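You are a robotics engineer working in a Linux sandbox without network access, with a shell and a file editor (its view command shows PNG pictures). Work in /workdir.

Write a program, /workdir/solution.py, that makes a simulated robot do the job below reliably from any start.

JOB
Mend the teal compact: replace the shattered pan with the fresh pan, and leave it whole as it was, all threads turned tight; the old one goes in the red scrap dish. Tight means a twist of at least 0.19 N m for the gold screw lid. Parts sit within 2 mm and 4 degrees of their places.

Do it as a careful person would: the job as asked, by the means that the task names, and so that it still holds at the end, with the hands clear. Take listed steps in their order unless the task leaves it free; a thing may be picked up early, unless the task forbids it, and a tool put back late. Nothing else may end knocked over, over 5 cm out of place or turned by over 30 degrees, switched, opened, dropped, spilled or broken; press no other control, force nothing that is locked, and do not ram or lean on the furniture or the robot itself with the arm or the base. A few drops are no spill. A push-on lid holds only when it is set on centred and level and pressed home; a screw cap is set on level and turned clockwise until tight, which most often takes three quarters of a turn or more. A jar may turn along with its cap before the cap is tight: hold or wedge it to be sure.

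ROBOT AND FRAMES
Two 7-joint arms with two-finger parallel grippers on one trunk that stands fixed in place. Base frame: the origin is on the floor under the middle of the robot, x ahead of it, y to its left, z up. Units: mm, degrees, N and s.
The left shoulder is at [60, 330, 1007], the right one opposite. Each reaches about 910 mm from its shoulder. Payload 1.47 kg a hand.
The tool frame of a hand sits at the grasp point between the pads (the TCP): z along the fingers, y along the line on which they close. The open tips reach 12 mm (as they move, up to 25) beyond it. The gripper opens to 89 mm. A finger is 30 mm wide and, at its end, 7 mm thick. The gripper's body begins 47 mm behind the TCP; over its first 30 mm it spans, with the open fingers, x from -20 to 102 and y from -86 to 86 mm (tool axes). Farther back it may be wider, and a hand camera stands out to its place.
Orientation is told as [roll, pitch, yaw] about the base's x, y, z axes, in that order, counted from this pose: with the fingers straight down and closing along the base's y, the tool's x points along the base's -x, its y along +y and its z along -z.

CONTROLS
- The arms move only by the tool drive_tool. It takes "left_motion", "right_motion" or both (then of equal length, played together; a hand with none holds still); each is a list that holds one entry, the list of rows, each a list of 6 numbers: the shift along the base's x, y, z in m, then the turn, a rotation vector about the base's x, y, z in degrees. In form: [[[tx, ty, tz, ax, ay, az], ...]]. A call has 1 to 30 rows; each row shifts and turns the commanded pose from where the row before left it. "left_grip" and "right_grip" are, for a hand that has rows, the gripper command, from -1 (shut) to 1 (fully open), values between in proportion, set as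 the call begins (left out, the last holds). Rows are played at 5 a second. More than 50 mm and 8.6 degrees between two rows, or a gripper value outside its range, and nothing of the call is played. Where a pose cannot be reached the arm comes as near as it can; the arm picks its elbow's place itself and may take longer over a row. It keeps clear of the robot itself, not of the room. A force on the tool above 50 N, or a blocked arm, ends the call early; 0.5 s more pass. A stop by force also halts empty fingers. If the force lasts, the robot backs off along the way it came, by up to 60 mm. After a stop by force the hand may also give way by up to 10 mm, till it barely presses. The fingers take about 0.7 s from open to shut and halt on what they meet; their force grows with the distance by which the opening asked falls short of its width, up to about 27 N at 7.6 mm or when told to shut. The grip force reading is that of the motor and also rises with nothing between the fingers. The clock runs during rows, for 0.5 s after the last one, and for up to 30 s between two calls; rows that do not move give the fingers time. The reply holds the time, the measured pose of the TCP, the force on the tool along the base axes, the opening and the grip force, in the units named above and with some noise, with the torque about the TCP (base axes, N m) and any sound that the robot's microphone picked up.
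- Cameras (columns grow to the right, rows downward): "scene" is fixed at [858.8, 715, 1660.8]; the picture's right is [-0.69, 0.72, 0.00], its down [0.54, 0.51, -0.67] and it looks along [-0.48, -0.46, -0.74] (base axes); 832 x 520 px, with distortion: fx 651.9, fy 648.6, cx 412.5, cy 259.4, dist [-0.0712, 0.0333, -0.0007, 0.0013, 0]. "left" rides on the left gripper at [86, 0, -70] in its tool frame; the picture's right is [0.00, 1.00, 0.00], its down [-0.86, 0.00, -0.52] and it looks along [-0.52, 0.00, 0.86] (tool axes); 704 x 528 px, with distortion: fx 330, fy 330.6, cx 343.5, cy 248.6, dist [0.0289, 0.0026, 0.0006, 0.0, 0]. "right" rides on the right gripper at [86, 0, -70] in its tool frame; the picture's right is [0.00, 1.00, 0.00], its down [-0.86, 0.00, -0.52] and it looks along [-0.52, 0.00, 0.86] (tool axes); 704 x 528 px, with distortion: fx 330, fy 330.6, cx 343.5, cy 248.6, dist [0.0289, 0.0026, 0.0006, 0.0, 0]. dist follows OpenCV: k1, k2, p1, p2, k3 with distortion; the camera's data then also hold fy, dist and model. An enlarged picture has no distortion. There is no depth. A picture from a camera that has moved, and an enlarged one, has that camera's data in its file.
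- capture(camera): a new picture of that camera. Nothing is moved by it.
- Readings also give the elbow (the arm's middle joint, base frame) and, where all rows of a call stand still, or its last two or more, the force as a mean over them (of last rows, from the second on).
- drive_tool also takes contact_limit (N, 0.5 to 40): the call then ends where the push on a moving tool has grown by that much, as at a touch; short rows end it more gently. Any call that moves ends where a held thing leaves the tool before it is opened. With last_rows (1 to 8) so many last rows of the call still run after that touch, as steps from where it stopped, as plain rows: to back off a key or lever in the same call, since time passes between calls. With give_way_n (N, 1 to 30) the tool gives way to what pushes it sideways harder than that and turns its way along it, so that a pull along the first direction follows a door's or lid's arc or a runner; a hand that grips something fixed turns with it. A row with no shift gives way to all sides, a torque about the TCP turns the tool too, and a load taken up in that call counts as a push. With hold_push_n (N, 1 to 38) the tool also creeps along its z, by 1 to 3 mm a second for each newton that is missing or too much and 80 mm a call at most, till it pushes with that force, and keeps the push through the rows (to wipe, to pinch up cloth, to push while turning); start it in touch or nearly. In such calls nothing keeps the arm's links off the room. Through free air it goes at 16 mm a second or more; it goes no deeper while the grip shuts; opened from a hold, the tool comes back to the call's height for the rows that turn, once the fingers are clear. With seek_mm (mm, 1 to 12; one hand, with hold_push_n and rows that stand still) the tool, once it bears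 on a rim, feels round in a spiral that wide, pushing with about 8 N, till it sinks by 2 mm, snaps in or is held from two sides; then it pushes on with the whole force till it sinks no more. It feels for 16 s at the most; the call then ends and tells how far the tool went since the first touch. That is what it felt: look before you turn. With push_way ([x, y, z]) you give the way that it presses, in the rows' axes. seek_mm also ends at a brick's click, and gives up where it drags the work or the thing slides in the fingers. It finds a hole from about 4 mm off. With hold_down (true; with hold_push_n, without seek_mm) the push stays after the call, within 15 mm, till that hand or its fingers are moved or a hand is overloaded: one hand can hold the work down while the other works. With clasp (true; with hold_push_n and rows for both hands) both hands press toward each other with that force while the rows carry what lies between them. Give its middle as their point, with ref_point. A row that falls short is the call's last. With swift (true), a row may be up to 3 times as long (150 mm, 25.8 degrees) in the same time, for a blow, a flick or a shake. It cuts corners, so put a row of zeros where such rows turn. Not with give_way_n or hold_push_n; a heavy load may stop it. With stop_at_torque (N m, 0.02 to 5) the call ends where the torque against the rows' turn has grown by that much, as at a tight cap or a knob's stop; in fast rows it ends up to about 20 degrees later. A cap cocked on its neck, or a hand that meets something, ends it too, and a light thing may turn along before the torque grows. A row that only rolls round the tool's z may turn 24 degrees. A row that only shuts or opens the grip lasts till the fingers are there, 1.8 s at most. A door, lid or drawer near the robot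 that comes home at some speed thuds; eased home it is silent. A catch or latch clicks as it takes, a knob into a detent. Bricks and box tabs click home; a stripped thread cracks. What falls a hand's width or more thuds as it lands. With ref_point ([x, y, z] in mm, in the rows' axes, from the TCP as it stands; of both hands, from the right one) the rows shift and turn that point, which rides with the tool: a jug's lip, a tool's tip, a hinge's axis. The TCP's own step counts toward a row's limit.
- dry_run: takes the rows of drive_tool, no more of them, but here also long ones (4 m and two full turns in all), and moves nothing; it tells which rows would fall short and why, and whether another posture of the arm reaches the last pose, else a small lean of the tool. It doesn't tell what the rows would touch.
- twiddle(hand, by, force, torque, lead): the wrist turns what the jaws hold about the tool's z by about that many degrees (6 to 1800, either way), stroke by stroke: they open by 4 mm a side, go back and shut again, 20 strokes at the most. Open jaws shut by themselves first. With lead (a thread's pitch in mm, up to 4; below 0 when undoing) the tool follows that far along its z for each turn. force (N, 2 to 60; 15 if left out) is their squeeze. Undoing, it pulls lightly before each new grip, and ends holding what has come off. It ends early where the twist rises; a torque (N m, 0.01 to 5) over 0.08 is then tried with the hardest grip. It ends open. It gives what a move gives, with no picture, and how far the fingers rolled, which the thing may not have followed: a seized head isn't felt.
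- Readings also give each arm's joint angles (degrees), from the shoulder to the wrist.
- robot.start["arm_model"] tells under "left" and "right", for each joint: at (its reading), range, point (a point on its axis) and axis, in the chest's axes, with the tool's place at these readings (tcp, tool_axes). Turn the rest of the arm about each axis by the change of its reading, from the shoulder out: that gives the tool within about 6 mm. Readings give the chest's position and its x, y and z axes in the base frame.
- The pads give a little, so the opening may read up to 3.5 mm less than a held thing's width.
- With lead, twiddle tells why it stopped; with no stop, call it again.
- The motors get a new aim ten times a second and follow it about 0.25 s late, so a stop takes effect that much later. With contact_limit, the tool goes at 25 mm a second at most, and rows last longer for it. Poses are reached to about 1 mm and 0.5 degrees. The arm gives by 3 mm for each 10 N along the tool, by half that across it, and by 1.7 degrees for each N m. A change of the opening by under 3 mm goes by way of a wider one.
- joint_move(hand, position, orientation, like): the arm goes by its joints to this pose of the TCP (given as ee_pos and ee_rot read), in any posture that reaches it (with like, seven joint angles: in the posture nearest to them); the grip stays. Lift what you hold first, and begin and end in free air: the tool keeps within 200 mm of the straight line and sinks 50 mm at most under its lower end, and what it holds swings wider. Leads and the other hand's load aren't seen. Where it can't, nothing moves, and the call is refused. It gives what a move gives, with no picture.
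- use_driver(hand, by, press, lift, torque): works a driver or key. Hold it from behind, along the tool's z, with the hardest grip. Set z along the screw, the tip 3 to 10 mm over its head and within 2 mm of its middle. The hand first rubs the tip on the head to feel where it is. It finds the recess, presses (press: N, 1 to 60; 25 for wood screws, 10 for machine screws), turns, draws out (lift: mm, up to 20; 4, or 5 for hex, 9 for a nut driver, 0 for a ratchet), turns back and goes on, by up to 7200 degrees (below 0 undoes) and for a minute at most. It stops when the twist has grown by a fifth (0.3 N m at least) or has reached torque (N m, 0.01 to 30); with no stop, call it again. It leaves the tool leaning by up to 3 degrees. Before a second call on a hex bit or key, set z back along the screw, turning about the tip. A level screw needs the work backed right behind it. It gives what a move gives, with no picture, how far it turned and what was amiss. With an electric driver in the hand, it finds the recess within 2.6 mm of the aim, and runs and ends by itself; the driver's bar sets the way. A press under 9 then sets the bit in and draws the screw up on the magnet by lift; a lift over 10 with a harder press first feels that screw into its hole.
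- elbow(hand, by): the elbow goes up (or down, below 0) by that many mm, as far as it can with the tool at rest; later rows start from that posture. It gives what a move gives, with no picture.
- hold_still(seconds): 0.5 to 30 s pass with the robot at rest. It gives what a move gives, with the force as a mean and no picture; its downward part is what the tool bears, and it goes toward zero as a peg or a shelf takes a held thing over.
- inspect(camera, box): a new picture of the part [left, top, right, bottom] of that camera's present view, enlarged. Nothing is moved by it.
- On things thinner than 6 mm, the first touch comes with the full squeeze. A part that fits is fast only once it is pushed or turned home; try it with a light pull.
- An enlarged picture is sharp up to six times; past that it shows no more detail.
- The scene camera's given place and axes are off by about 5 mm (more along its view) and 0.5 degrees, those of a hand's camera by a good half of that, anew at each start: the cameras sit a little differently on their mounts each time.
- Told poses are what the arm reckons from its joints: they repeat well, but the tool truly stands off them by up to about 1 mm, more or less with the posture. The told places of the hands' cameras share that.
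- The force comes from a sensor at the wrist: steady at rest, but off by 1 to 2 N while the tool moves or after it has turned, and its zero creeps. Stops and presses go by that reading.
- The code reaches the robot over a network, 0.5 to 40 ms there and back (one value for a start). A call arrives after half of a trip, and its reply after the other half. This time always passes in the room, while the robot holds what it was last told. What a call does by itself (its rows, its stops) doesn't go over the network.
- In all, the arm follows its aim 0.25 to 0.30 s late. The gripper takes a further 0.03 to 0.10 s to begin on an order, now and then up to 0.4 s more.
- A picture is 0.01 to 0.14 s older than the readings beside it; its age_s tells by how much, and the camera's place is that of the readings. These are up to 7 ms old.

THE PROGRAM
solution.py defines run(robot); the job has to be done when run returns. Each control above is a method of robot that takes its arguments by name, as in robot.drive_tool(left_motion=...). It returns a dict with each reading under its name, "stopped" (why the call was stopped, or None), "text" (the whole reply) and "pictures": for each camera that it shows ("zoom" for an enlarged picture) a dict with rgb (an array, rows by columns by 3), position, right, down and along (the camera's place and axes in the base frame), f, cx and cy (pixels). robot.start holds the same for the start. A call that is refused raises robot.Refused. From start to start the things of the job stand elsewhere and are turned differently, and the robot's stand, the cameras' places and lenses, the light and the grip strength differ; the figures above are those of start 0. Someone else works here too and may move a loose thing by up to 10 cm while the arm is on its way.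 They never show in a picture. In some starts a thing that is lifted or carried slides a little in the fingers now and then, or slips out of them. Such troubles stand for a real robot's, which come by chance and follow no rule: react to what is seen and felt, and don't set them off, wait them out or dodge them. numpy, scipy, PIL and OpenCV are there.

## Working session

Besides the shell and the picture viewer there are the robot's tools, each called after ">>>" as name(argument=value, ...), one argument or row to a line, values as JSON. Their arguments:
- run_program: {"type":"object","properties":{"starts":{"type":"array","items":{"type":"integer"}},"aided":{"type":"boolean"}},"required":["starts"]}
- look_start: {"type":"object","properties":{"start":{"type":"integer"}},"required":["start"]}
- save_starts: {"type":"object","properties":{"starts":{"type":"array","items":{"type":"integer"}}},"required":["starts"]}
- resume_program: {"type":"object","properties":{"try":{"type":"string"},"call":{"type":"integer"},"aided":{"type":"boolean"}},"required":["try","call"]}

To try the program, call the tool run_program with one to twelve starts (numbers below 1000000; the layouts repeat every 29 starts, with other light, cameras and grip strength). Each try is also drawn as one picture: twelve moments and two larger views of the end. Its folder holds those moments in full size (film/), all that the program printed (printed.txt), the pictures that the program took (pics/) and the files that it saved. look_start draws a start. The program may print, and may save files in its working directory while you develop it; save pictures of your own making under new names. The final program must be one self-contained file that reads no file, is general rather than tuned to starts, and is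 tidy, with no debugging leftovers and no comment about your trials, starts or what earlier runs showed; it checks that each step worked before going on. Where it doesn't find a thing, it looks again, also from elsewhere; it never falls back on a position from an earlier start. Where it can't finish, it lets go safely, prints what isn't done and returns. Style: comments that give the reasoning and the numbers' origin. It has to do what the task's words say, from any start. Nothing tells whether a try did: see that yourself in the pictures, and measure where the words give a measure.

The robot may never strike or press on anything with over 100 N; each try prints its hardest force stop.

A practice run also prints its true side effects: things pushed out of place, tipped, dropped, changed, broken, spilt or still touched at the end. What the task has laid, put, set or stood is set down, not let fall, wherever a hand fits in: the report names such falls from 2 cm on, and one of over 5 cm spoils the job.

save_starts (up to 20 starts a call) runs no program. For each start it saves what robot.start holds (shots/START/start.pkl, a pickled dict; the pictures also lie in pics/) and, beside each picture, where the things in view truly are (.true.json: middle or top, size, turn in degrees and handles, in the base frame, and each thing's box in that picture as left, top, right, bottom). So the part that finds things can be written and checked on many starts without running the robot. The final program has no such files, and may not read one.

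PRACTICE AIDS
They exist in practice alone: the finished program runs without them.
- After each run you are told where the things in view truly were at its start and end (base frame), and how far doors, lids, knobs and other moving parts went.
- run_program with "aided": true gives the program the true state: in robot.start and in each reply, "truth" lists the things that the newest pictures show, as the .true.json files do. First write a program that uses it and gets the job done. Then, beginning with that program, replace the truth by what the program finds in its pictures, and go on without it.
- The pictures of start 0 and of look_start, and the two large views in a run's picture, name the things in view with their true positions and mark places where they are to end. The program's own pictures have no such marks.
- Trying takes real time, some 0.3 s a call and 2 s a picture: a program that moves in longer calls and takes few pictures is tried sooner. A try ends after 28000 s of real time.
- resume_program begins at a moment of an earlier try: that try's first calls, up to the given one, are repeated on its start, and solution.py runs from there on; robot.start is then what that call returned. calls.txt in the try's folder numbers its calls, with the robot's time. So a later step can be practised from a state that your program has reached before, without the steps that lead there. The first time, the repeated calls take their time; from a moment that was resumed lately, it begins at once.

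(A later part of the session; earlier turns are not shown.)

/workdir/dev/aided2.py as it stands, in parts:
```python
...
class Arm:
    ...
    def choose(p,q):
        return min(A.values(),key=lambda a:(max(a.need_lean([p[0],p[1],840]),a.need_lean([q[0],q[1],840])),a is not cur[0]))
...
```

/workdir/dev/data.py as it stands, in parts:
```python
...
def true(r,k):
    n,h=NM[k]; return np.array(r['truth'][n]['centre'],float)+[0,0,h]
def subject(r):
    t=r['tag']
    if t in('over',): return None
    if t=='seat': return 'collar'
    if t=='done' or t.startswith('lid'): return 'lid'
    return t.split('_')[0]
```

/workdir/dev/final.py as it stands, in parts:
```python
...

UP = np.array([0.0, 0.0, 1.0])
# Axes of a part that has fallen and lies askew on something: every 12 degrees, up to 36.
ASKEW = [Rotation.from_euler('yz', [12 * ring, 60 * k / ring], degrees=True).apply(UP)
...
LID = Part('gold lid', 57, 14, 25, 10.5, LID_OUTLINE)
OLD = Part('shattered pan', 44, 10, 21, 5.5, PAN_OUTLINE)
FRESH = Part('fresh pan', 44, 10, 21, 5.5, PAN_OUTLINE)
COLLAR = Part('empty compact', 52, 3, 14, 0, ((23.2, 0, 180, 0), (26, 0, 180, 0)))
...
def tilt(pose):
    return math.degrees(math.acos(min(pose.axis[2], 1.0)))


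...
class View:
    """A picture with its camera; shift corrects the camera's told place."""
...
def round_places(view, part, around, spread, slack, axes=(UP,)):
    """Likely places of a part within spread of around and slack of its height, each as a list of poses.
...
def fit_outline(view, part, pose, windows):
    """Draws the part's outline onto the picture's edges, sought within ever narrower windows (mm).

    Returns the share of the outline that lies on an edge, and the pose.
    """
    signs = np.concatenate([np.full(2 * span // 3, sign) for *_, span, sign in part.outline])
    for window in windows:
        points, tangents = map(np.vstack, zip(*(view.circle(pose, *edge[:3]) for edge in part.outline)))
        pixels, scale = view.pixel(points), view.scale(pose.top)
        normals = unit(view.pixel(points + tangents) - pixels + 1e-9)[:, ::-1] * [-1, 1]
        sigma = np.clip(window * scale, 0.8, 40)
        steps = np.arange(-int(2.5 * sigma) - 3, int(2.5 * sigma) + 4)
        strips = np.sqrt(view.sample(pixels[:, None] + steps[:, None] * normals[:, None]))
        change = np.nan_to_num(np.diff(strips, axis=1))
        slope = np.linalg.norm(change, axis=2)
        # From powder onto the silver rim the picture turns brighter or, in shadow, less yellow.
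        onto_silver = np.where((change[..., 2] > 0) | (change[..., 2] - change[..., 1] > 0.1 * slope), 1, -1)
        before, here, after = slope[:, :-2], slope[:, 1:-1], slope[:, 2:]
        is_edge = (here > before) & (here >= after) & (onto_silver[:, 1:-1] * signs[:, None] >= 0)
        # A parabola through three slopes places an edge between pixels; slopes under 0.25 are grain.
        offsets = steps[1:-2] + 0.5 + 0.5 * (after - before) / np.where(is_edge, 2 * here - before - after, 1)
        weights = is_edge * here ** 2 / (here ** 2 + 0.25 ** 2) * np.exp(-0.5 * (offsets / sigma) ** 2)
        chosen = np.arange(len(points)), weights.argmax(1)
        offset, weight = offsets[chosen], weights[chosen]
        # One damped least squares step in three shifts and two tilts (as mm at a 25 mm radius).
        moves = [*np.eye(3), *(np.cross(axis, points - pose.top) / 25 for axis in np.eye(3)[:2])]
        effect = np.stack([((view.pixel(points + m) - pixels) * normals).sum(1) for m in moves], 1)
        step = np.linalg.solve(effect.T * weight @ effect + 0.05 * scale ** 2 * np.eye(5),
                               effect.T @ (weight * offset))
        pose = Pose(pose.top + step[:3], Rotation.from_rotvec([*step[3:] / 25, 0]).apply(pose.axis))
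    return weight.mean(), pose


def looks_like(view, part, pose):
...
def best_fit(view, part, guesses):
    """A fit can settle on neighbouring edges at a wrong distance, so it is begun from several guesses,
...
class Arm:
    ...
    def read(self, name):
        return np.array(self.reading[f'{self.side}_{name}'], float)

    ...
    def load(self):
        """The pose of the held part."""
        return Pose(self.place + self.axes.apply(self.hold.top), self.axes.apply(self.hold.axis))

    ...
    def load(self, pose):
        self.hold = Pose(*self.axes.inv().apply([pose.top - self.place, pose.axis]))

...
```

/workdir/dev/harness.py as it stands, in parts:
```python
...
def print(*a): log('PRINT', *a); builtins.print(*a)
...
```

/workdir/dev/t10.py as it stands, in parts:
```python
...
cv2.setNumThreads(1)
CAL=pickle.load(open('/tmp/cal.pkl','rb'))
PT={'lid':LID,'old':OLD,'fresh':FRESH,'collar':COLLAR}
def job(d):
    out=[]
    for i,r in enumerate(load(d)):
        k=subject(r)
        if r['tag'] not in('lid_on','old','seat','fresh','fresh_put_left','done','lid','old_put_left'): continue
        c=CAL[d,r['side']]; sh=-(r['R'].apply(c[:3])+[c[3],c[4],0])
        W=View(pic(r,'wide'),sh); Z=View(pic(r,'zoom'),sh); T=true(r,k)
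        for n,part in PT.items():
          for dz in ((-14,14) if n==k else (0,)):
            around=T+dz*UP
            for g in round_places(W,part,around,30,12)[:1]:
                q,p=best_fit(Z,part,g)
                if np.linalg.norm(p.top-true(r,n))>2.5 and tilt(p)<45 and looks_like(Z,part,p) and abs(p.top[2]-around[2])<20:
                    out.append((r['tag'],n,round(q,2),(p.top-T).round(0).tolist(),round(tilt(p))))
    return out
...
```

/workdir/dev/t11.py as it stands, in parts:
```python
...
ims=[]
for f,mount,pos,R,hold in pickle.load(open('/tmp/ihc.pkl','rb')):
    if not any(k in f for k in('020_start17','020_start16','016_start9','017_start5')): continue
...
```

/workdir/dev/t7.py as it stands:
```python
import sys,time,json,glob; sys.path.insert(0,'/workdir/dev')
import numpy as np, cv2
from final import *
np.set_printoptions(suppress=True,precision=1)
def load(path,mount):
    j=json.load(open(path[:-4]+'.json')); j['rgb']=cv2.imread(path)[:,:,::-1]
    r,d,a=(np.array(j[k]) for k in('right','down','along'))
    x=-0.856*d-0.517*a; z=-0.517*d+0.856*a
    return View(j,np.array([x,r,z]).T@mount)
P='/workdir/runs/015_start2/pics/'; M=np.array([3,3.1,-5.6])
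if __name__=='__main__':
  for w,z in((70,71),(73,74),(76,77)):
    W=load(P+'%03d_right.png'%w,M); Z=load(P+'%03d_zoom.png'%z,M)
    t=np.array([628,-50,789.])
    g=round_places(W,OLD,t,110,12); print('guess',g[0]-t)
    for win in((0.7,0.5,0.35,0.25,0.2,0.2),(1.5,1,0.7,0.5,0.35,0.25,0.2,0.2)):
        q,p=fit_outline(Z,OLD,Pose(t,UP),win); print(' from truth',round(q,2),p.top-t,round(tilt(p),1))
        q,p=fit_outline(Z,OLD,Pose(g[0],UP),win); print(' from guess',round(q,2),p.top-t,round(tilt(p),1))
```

View /tmp/m.png

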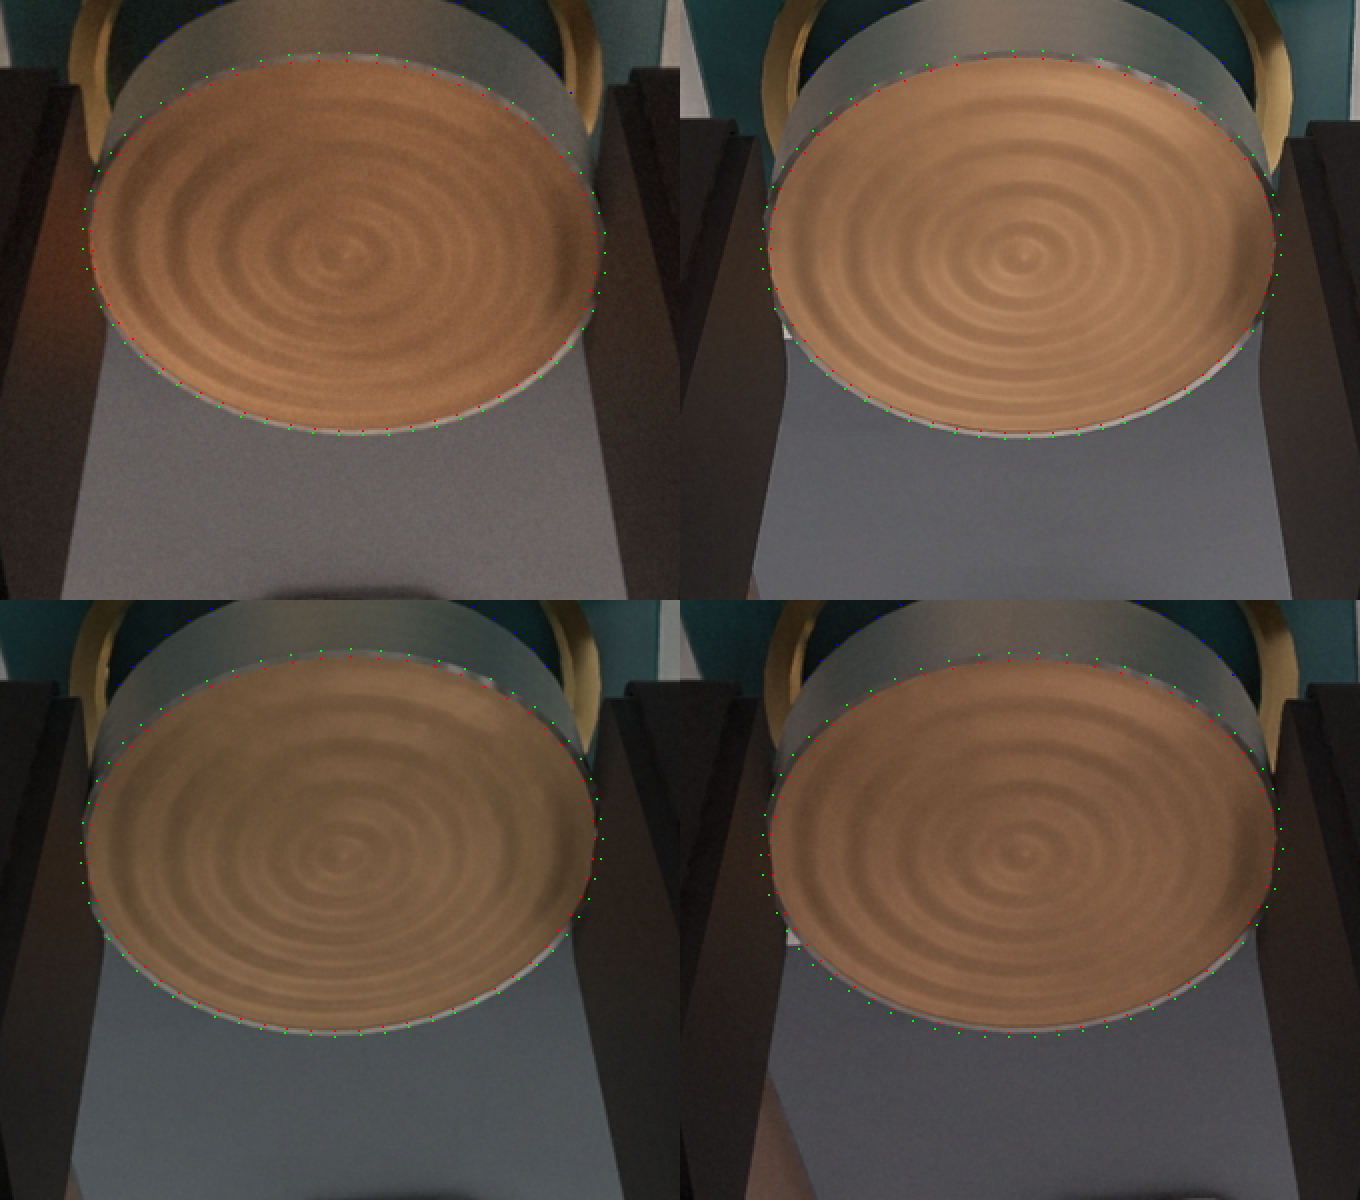

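```bash
cd /workdir/dev && cat > t12.py <<'EOF'
"""per-circle shares of right and wrong pan fits"""
import sys,time,pickle; sys.path.insert(0,'/workdir/dev')
src=open('/workdir/dev/final.py').read().replace("    return weight.mean(), pose","    LAST[id(pose)]=(weight,pose)\n    return weight.mean(), pose").replace("UP = np.array","LAST={}\nUP = np.array",1)
open('/tmp/final.py','w').write(src); sys.path.insert(0,'/tmp')
import final; from final import *
assert hasattr(final,'LAST')
import t7; from data import *
from multiprocessing import Pool
cv2.setNumThreads(1); np.set_printoptions(suppress=True,precision=2)
CAL=pickle.load(open('/tmp/cal.pkl','rb'))
PT={'lid':LID,'old':OLD,'fresh':FRESH,'collar':COLLAR}
def shares(part,p):
    w=final.LAST[id(p)][0]; n=np.cumsum([2*e[2]//3 for e in part.outline])[:-1]; final.LAST.clear()
    return np.array([x.mean() for x in np.split(w,n)])
def job(d):
    out=[]
    for i,r in enumerate(load(d)):
        k=subject(r)
        if r['tag'] not in('lid_on','old','seat','fresh','fresh_put_left','done','lid','old_put_left'): continue
        c=CAL[d,r['side']]; sh=-(r['R'].apply(c[:3])+[c[3],c[4],0])
        W=View(pic(r,'wide'),sh); Z=View(pic(r,'zoom'),sh); T=true(r,k)
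        for n,part in PT.items():
          for dz in ((-14,0,14) if n==k else (0,)):
            around=T+dz*UP
            for g in round_places(W,part,around,30,12)[:1]:
                q,p=best_fit(Z,part,g); s=shares(part,p)
                if tilt(p)<45 and looks_like(Z,part,p) and abs(p.top[2]-around[2])<20:
                    out.append((r['tag'],n,np.linalg.norm(p.top-true(r,n))<2.5,round(q,2),s,(p.top-T).round(0).tolist(),round(tilt(p))))
    return out
if __name__=='__main__':
    for f,mount,pos,R,hold in pickle.load(open('/tmp/ihc.pkl','rb')):
        Z=t7.load(f,mount); t=pos+R.apply(hold)
        q,p=best_fit(Z,FRESH,round_places(Z,FRESH,t,10,12)[0]); print('hand %.2f'%q,shares(FRESH,p))
    with Pool(2) as P: R=sum(P.map(job,RUNS[::2]),[])
    import collections
    S=collections.defaultdict(list)
    for x in R: S[x[2],x[1],x[0]].append(x[3:])
    for k in sorted(S):
        x=sorted(S[k],key=lambda y:y[0]*(1 if k[0] else -1)); print(k,len(x),x[:2])
EOF
OMP_NUM_THREADS=1 python3 t12.py
```

```text
hand 0.63 [0.75 0.53 0.61]
hand 0.76 [0.8  0.73 0.75]
hand 0.63 [0.74 0.53 0.64]
hand 0.74 [0.78 0.74 0.62]
hand 0.60 [0.75 0.43 0.69]
hand 0.80 [0.86 0.81 0.61]
hand 0.58 [0.72 0.42 0.62]
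hand 0.66 [0.74 0.58 0.64]
hand 0.82 [0.88 0.81 0.64]
hand 0.59 [0.78 0.39 0.62]
hand 0.72 [0.81 0.69 0.58]
hand 0.81 [0.83 0.84 0.65]
hand 0.83 [0.89 0.85 0.61]
hand 0.76 [0.79 0.78 0.64]
hand 0.65 [0.74 0.53 0.7 ]
hand 0.57 [0.72 0.42 0.62]
hand 0.50 [0.68 0.23 0.8 ]
hand 0.75 [0.79 0.76 0.6 ]
(np.False_, 'collar', 'done') 1 [(np.float64(0.45), array([0.5 , 0.41]), [-3.0, 1.0, -11.0], 9)]
(np.False_, 'collar', 'lid') 4 [(np.float64(0.38), array([0.21, 0.55]), [-1.0, 7.0, 7.0], 4), (np.float64(0.37), array([0.18, 0.56]), [1.0, 8.0, 8.0], 4)]
(np.False_, 'fresh', 'done') 1 [(np.float64(0.47), array([0.68, 0.34, 0.2 ]), [2.0, 0.0, -1.0], 5)]
(np.False_, 'lid', 'fresh_put_left') 4 [(np.float64(0.39), array([0.28, 0.75, 0.14, 0.16]), [-4.0, 2.0, -17.0], 3), (np.float64(0.39), array([0.41, 0.57, 0.22, 0.14]), [-7.0, 3.0, -19.0], 9)]
(np.False_, 'lid', 'old') 2 [(np.float64(0.4), array([0.58, 0.36, 0.29, 0.16]), [-1.0, -2.0, -7.0], 7), (np.float64(0.38), array([0.54, 0.41, 0.22, 0.08]), [-3.0, -2.0, -9.0], 8)]
(np.False_, 'lid', 'seat') 9 [(np.float64(0.42), array([0.22, 0.93, 0.14, 0.02]), [-6.0, 3.0, -9.0], 0), (np.float64(0.41), array([0.31, 0.77, 0.17, 0.13]), [-5.0, 2.0, -9.0], 1)]
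(np.False_, 'old', 'lid_on') 9 [(np.float64(0.45), array([0.92, 0.05, 0.29]), [1.0, -2.0, 3.0], 0), (np.float64(0.43), array([0.89, 0.02, 0.32]), [1.0, 2.0, 3.0], 0)]
(np.True_, 'collar', 'seat') 30 [(np.float64(0.86), array([0.81, 0.92]), [-1.0, -1.0, -1.0], 0), (np.float64(0.86), array([0.81, 0.92]), [-1.0, -1.0, -1.0], 0)]
(np.True_, 'fresh', 'done') 8 [(np.float64(0.38), array([0.35, 0.47, 0.17]), [-1.0, 0.0, -4.0], 3), (np.float64(0.41), array([0.39, 0.5 , 0.24]), [-1.0, 2.0, -5.0], 4)]
(np.True_, 'fresh', 'fresh') 30 [(np.float64(0.8), array([0.84, 0.8 , 0.69]), [-0.0, -0.0, -0.0], 0), (np.float64(0.8), array([0.84, 0.8 , 0.69]), [-0.0, -0.0, -0.0], 0)]
(np.True_, 'fresh', 'fresh_put_left') 30 [(np.float64(0.76), array([0.89, 0.74, 0.44]), [0.0, 0.0, 0.0], 0), (np.float64(0.76), array([0.89, 0.73, 0.47]), [0.0, 0.0, 0.0], 0)]
(np.True_, 'lid', 'done') 30 [(np.float64(0.76), array([0.83, 0.77, 0.73, 0.61]), [-0.0, -0.0, -1.0], 0), (np.float64(0.76), array([0.83, 0.77, 0.72, 0.6 ]), [-0.0, -0.0, -1.0], 0)]
(np.True_, 'lid', 'lid') 30 [(np.float64(0.71), array([0.73, 0.78, 0.67, 0.52]), [-0.0, -0.0, -0.0], 0), (np.float64(0.71), array([0.74, 0.78, 0.68, 0.52]), [-0.0, -0.0, -1.0], 0)]
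(np.True_, 'lid', 'lid_on') 60 [(np.float64(0.68), array([0.68, 0.68, 0.77, 0.49]), [-0.0, 0.0, -1.0], 0), (np.float64(0.68), array([0.68, 0.67, 0.77, 0.51]), [-0.0, 0.0, -1.0], 0)]
(np.True_, 'old', 'lid_on') 11 [(np.float64(0.3), array([0.09, 0.52, 0.3 ]), [1.0, 1.0, -5.0], 4), (np.float64(0.35), array([0.23, 0.52, 0.23]), [0.0, 1.0, -4.0], 4)]
(np.True_, 'old', 'old') 30 [(np.float64(0.72), array([0.83, 0.66, 0.57]), [0.0, -0.0, 0.0], 1), (np.float64(0.72), array([0.83, 0.66, 0.57]), [0.0, -0.0, 0.0], 1)]
(np.True_, 'old', 'old_put_left') 30 [(np.float64(0.72), array([0.78, 0.73, 0.49]), [0.0, 1.0, 0.0], 1), (np.float64(0.72), array([0.78, 0.73, 0.49]), [0.0, 1.0, 0.0], 1)]
```

```bash
cd /workdir/dev && cp final.py final_v2.py && python3 - <<'EOF'
s=open('final.py').read()
old=s[s.index("        # From powder onto the silver rim the picture turns"):s.index("        # A parabola through three slopes")]
new='''        # From powder onto the silver rim the picture loses warmth (red over blue) and, unless the
        # rim is in deep shadow, gains blue. No edge with both can be the rim's outer one.
        cooler, bluer = change[..., 2] - change[..., 0] > 0.2 * slope, change[..., 2] > 0
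        fitting = np.choose(kinds[:, None], [True, bluer | (change[..., 2] - change[..., 1] > 0.1 * slope), ~(cooler & (bluer | (change[..., 2] - change[..., 1] > 0.1 * slope)))])
        before, here, after = slope[:, :-2], slope[:, 1:-1], slope[:, 2:]
        is_edge = (here > before) & (here >= after) & fitting[:, 1:-1]
'''
s=s.replace(old,new).replace("    signs = np.concatenate([np.full(2 * span // 3, sign) for *_, span, sign in part.outline])","    kinds = np.concatenate([np.full(2 * span // 3, sign % 3) for *_, span, sign in part.outline])")
open('final.py','w').write(s)
EOF
OMP_NUM_THREADS=1 python3 t9.py; OMP_NUM_THREADS=1 python3 t12.py | sed 's/np.float64//g;s/array//g'
```

```text
016_start0/ q 0.68 err tool [-0.5  0.4  0.1] along 0.4 across 0.3 tilt 0.9 hold [ 0.8 -0.4 18. ]
016_start1/ q 0.79 err tool [-0.4 -0.9 -0. ] along 0.3 across 0.3 tilt 1.1 hold [-0.   0.5 18.9]
016_start10 q 0.64 err tool [ 0.1  1.3 -0.2] along -0.2 across 0.1 tilt 2.0 hold [ 0.6  0.1 17.9]
016_start10 q 0.75 err tool [ 0.  -0.   0.1] along 0.1 across -0.1 tilt 0.5 hold [ 0.   0.2 17.7]
016_start11 q 0.63 err tool [1.  0.3 0.8] along -0.1 across -1.3 tilt 1.3 hold [ 0.4 -0.2 18.3]
016_start2/ q 0.80 err tool [ 1.  -0.4 -0.6] along -1.1 across -0.3 tilt 2.8 hold [-0.6  0.5 18.9]
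016_start9/ q 0.60 err tool [ 0.4  1.  -0.5] along -0.7 across 0.1 tilt 2.3 hold [-0.5 -0.3 18. ]
017_start12 q 0.67 err tool [ 0.4  0.3 -0.5] along -0.6 across 0.1 tilt 1.9 hold [-0.4 -0.3 17.2]
017_start4/ q 0.81 err tool [ 0.3 -0.9  0.4] along 0.1 across -0.5 tilt 0.7 hold [-0.1  0.4 18. ]
017_start5/ q 0.65 err tool [-0.  -0.8 -0. ] along -0.0 across 0.0 tilt 1.0 hold [ 0.2  0.4 18.9]
017_start6/ q 0.75 err tool [-0.   0.2 -0.3] along -0.2 across 0.2 tilt 1.9 hold [ 0.2 -0.6 17.8]
017_start8/ q 0.81 err tool [-0.1 -0.5 -0.5] along -0.3 across 0.4 tilt 0.9 hold [ 0.2 -0.2 18.2]
020_start13 q 0.84 err tool [-0.   0.7  0.3] along 0.2 across -0.2 tilt 0.6 hold [ 0.2 -0.6 18.8]
020_start14 q 0.77 err tool [-0.3 -0.1  0. ] along 0.2 across 0.2 tilt 0.6 hold [ 0.2  0.  18. ]
020_start15 q 0.69 err tool [ 0.3  0.1 -0.1] along -0.3 across -0.2 tilt 2.0 hold [ 0.5 -0.  18.4]
020_start16 q 0.61 err tool [-0.6 -0.3 -0.1] along 0.4 across 0.5 tilt 1.6 hold [ 0.6 -0.7 17.8]
020_start17 q 0.55 err tool [-0.4 -1.2 -0.3] along 0.1 across 0.5 tilt 0.2 hold [-0.3  0.2 18.4]
020_start18 q 0.75 err tool [0.1 0.2 0.1] along -0.0 across -0.1 tilt 1.2 hold [-0.8 -0.3 18.5]
hand 0.68 [0.76 0.63 0.61]
hand 0.79 [0.8  0.79 0.74]
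hand 0.64 [0.74 0.54 0.64]
hand 0.75 [0.78 0.78 0.62]
hand 0.63 [0.74 0.5  0.68]
hand 0.80 [0.85 0.8  0.67]
hand 0.60 [0.72 0.47 0.61]
hand 0.67 [0.75 0.61 0.6 ]
hand 0.81 [0.87 0.81 0.64]
hand 0.65 [0.79 0.52 0.61]
hand 0.75 [0.79 0.75 0.63]
hand 0.81 [0.83 0.84 0.65]
hand 0.84 [0.89 0.85 0.6 ]
hand 0.77 [0.79 0.78 0.64]
hand 0.69 [0.75 0.64 0.67]
hand 0.61 [0.71 0.51 0.63]
hand 0.55 [0.72 0.36 0.62]
hand 0.75 [0.79 0.77 0.61]
(np.False_, 'collar', 'done') 1 [((0.45), ([0.5 , 0.41]), [-3.0, 1.0, -11.0], 9)]
(np.False_, 'collar', 'lid') 4 [((0.38), ([0.21, 0.55]), [-1.0, 7.0, 7.0], 4), ((0.37), ([0.18, 0.56]), [1.0, 8.0, 8.0], 4)]
(np.False_, 'fresh', 'done') 2 [((0.42), ([0.46, 0.43, 0.25]), [1.0, -1.0, 1.0], 4), ((0.4), ([0.43, 0.42, 0.27]), [1.0, -0.0, -0.0], 3)]
(np.False_, 'lid', 'fresh_put_left') 4 [((0.39), ([0.28, 0.75, 0.14, 0.16]), [-4.0, 2.0, -17.0], 3), ((0.39), ([0.41, 0.57, 0.22, 0.14]), [-7.0, 3.0, -19.0], 9)]
(np.False_, 'lid', 'old') 2 [((0.4), ([0.58, 0.36, 0.29, 0.16]), [-1.0, -2.0, -7.0], 7), ((0.38), ([0.54, 0.41, 0.22, 0.08]), [-3.0, -2.0, -9.0], 8)]
(np.False_, 'lid', 'seat') 9 [((0.42), ([0.22, 0.93, 0.14, 0.02]), [-6.0, 3.0, -9.0], 0), ((0.41), ([0.31, 0.77, 0.17, 0.13]), [-5.0, 2.0, -9.0], 1)]
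(np.False_, 'old', 'lid_on') 13 [((0.46), ([0.49, 0.47, 0.31]), [-1.0, 1.0, 1.0], 4), ((0.44), ([0.3 , 0.62, 0.31]), [-0.0, -0.0, -1.0], 3)]
(np.True_, 'collar', 'seat') 30 [((0.86), ([0.81, 0.92]), [-1.0, -1.0, -1.0], 0), ((0.86), ([0.81, 0.92]), [-1.0, -1.0, -1.0], 0)]
(np.True_, 'fresh', 'done') 7 [((0.4), ([0.36, 0.49, 0.25]), [0.0, 0.0, -2.0], 3), ((0.4), ([0.4 , 0.44, 0.25]), [-0.0, 0.0, -2.0], 3)]
(np.True_, 'fresh', 'fresh') 30 [((0.8), ([0.84, 0.8 , 0.7 ]), [-0.0, -0.0, -0.0], 0), ((0.8), ([0.84, 0.8 , 0.7 ]), [-0.0, -0.0, -0.0], 0)]
(np.True_, 'fresh', 'fresh_put_left') 30 [((0.76), ([0.88, 0.74, 0.48]), [0.0, 0.0, 0.0], 0), ((0.76), ([0.89, 0.74, 0.46]), [0.0, 0.0, 0.0], 0)]
(np.True_, 'lid', 'done') 30 [((0.76), ([0.83, 0.77, 0.73, 0.61]), [-0.0, -0.0, -1.0], 0), ((0.76), ([0.83, 0.77, 0.72, 0.6 ]), [-0.0, -0.0, -1.0], 0)]
(np.True_, 'lid', 'lid') 30 [((0.71), ([0.73, 0.78, 0.67, 0.52]), [-0.0, -0.0, -0.0], 0), ((0.71), ([0.74, 0.78, 0.68, 0.52]), [-0.0, -0.0, -1.0], 0)]
(np.True_, 'lid', 'lid_on') 60 [((0.68), ([0.68, 0.68, 0.77, 0.49]), [-0.0, 0.0, -1.0], 0), ((0.68), ([0.68, 0.67, 0.77, 0.51]), [-0.0, 0.0, -1.0], 0)]
(np.True_, 'old', 'lid_on') 7 [((0.39), ([0.4 , 0.41, 0.31]), [-1.0, 1.0, -4.0], 1), ((0.4), ([0.57, 0.28, 0.24]), [0.0, 0.0, -2.0], 2)]
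(np.True_, 'old', 'old') 30 [((0.72), ([0.83, 0.66, 0.56]), [0.0, -0.0, 0.0], 1), ((0.72), ([0.83, 0.66, 0.57]), [0.0, -0.0, 0.0], 1)]
(np.True_, 'old', 'old_put_left') 30 [((0.72), ([0.78, 0.73, 0.5 ]), [0.0, 1.0, 0.0], 1), ((0.72), ([0.78, 0.73, 0.49]), [0.0, 1.0, 0.0], 1)]
```

```bash
cd /workdir && cp dev/final_v2.py dev/final.py && tail -32 runs/020_start3/log.txt | cut -c1-330; grep -h "unscrew/turn" runs/016_*/log.txt | cut -c1-200 | head
```

```text
41 r regrip/grip/set_gap 61.7 [627.2, 50.7, 804.8] [-0.2, 0.1, 103.9] F [-0.8, 2.2, 2.2] T -0.02 gap 56.5  
42 r take_lid/unscrew/rise 62.5 [627.3, 50.7, 804.8] [-0.2, 0.1, 103.8] F [-1.6, 0.8, 4.1] T -0.02 gap 56.5  
43 r take_lid/unscrew/turn 66.8 [627.7, 49.5, 806.2] [0.2, 0.0, -36.6] F [0.9, 2.2, 2.6] T -0.01 gap 56.5 ['screw [627.0, 50.0, 789.0] y-10.0 t1'] 
44 r unscrew/lift/rise 68.0 [627.3, 50.2, 817.1] [0.0, 0.2, -36.6] F [-2.2, 1.8, 0.2] T -0.02 gap 56.5 ['screw [627.0, 51.0, 800.0] y-10.0 t0', 'shatt [627.0, 50.0, 784.0] y-89.0 t0'] 
45 capture ['screw [626.0, 51.0, 800.0] y-10.0 t0']
47 r lay_aside/stop_short_of/carry 68.8 [624.9, 50.4, 818.0] [0.1, 0.1, -36.6] F [-2.0, 2.2, 0.3] T -0.01 gap 56.5 ['screw [624.0, 51.0, 801.0] y-10.0 t0'] 
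48 r stop_short_of/carry/set_gap 69.8 [624.9, 50.4, 817.9] [0.1, 0.1, -36.6] F [-1.7, 2.0, 0.6] T -0.01 gap 65.5 ['screw [624.0, 51.0, 788.0] y-9.0 t4'] 
49 r lay_aside/stop_short_of/carry 70.9 [624.8, 50.0, 842.6] [0.1, 0.1, -36.6] F [-1.7, 2.4, 0.7] T -0.01 gap 65.5  
50 r stop_short_of/carry/set_gap 72.1 [624.7, 50.2, 842.5] [0.1, 0.1, -36.6] F [-1.5, 2.4, 0.7] T 0.0 gap 0.0  
FAULT drop gold lid 0.07
PRINT While trying to take off the gold lid: the gold lid left the fingers.
51 r locate/hover 73.4 [624.0, 50.4, 823.9] [0.0, 0.1, -36.6] F [-1.5, 2.1, 0.6] T -0.01 gap 71.3  
  LOOK r gold lid [623.1  50.8 794.3] tilt 3.7 err [-0.9 -0.2 -0.7] q [0.86] mount [ 1.4  1.3 -0.4]
54 r locate/hover/rise 74.9 [624.4, 50.5, 836.5] [0.0, 0.1, -36.6] F [-1.5, 2.4, 0.4] T -0.01 gap 71.3  
55 r locate/hover 75.6 [622.7, 50.8, 836.8] [0.0, 0.1, -36.6] F [-1.8, 2.2, 0.4] T -0.01 gap 71.3  
  LOOK r gold lid [623.  51. 794.] tilt 3.7 err [-1.  0. -1.] q [0.86] mount [ 1.4  1.3 -0.4]
58 r unscrew/locate/hover 80.9 [622.3, 50.7, 836.5] [0.0, -0.1, 163.5] F [0.6, -0.9, -0.7] T -0.01 gap 71.3  
  LOOK r gold lid [622.7  51.1 794. ] tilt 3.8 err [-1.3  0.1 -1. ] q [0.85] mount [ 1.4  1.3 -0.4]
61 r unscrew/close_in/settle 82.2 [623.7, 51.0, 836.8] [-0.1, -0.1, 163.7] F [0.5, -1.0, -0.7] T 0.01 gap 71.3  
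62 r unscrew/close_in/settle 83.0 [622.5, 50.8, 835.6] [0.0, -0.1, 163.7] F [0.6, -1.4, -0.6] T -0.02 gap 71.3  
63 r unscrew/close_in/settle 83.8 [623.5, 50.8, 836.3] [0.0, 0.3, 163.7] F [0.6, -0.8, -0.1] T 0.0 gap 71.3  
64 r unscrew/close_in/feel_down 86.5 [624.1, 51.4, 805.2] [0.0, 0.3, 163.7] F [0.2, 0.1, 0.3] T 0.01 gap 71.3  
65 r close_in/grip/set_gap 88.2 [624.1, 51.4, 805.4] [0.0, 0.3, 163.7] F [0.1, 0.1, 0.4] T 0.01 gap 56.5 ['shatt [628.0, 50.0, 784.0] y-89.0 t0'] 
66 r take_lid/unscrew/rise 89.0 [624.2, 51.4, 805.3] [0.0, 0.2, 163.7] F [0.4, -0.3, 1.9] T 0.0 gap 56.5  
67 r take_lid/unscrew/turn 91.3 [624.1, 51.8, 805.7] [-0.1, 0.1, 103.7] F [-0.1, 1.8, 3.7] T -0.01 gap 56.5 ['screw [624.0, 51.0, 789.0] y-69.0 t1', 'shatt [627.0, 50.0, 784.0] y-90.0 t0'] 
68 r take_lid/unscrew/turn 92.7 [623.6, 50.2, 804.1] [0.2, 0.3, 134.1] F [1.0, -0.5, 0.5] T -0.01 gap 56.9 ['fresh [621.0, 165.0, 780.0] y-88.0 t0', 'screw [624.0, 50.0, 788.0] y-65.0 t0', 'shatt [624.0, 50.0, 784.0] y-88.0 t0', 'teal [624.0, 50.0, 775.0] y-88.0 t0', 'work [584.0, 48.0, 767.0] y-88.0 t0', 'scrap [617.0, -75.0, 7
PRINT Stopped: the lid is locked. Not done: take off the gold lid; put the shattered pan in the red dish; set the fresh pan into the compact; screw the gold lid on tight.
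69 r stand_back/put_down_here/feel_down 93.9 [623.6, 50.2, 804.0] [0.2, 0.3, 134.1] F [0.1, 0.1, 0.5] T -0.01 gap 56.9  stopped in row 3 (right hand): the force on the tool changed by as much as was asked; the commanded pose now lies on the row's line, as far along as t
70 r let_go/release/set_gap 94.8 [623.6, 50.1, 804.0] [0.2, 0.3, 134.1] F [-0.1, 0.1, -0.4] T 0.0 gap 70.9  
71 r put_down_here/let_go/rise 95.7 [624.3, 50.5, 829.7] [-0.1, -0.1, 134.1] F [-0.5, 0.2, 0.5] T 0.0 gap 70.9  
72 r stand_back/withdraw 96.7 [623.9, 50.0, 878.7] [-0.4, 0.0, 134.1] F [0.1, 0.2, -0.3] T 0.0 gap 70.9  
73 r stand_back/withdraw 99.4 [460.1, -330.1, 1036.8] [-0.3, -0.2, -180.0] F [0.0, -0.3, -0.5] T -0.01 gap 70.9  
34 l take_lid/unscrew/turn 58.0 [678.2, 99.7, 806.0] [0.3, 0.1, -90.4] F [-1.1, 2.3, 6.1] T -0.04 gap 56.3 ['screw [678.0, 100.0, 787.0] y130.0 t0', 'teal [678.0, 100.0, 775.0] y-89.0 t0'] 
43 l take_lid/unscrew/turn 72.1 [678.0, 99.5, 806.2] [0.2, 0.0, -90.1] F [2.1, 1.7, 3.4] T 0.0 gap 56.1 ['screw [678.0, 99.0, 788.0] y-10.0 t0'] 
37 r take_lid/unscrew/turn 54.8 [678.7, -49.9, 804.2] [0.0, -0.2, -45.8] F [-1.0, -2.5, 2.1] T -0.02 gap 56.0 ['screw [678.0, -50.0, 787.0] y124.0 t0'] 
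44 r take_lid/unscrew/turn 66.8 [677.5, -48.7, 805.5] [0.1, 0.1, -45.3] F [-0.2, -0.4, 0.7] T 0.0 gap 56.3 ['screw [678.0, -50.0, 788.0] y-16.0 t0'] 
37 r take_lid/unscrew/turn 56.2 [628.1, 0.0, 805.4] [-0.2, -0.5, -39.9] F [2.1, -2.8, 1.8] T -0.05 gap 56.0 ['screw [628.0, 0.0, 787.0] y130.0 t0'] 
45 r take_lid/unscrew/turn 69.1 [628.2, 0.2, 805.4] [0.2, 0.1, -39.6] F [0.4, -1.7, 2.2] T -0.01 gap 56.3 ['screw [629.0, 0.0, 788.0] y-10.0 t0'] 
33 r take_lid/unscrew/turn 53.5 [678.4, 0.0, 806.2] [0.0, 0.1, -41.7] F [-0.8, -0.1, 3.2] T -0.03 gap 56.1 ['screw [678.0, 0.0, 787.0] y129.0 t0'] 
41 r take_lid/unscrew/turn 66.5 [678.3, -0.1, 806.9] [0.2, 0.1, -41.7] F [1.6, -1.2, 2.1] T -0.03 gap 56.4 ['screw [677.0, 1.0, 788.0] y-11.0 t0'] 
33 r take_lid/unscrew/turn 51.0 [627.8, -49.7, 805.7] [0.2, -0.2, -43.6] F [-2.3, 0.4, 2.4] T -0.04 gap 56.0 ['screw [628.0, -50.0, 787.0] y128.0 t0'] 
43 r take_lid/unscrew/turn 65.2 [628.1, -49.9, 804.8] [0.2, 0.0, -43.5] F [-1.1, 1.1, 0.1] T 0.0 gap 56.3 ['screw [628.0, -50.0, 788.0] y-12.0 t0'] 
```

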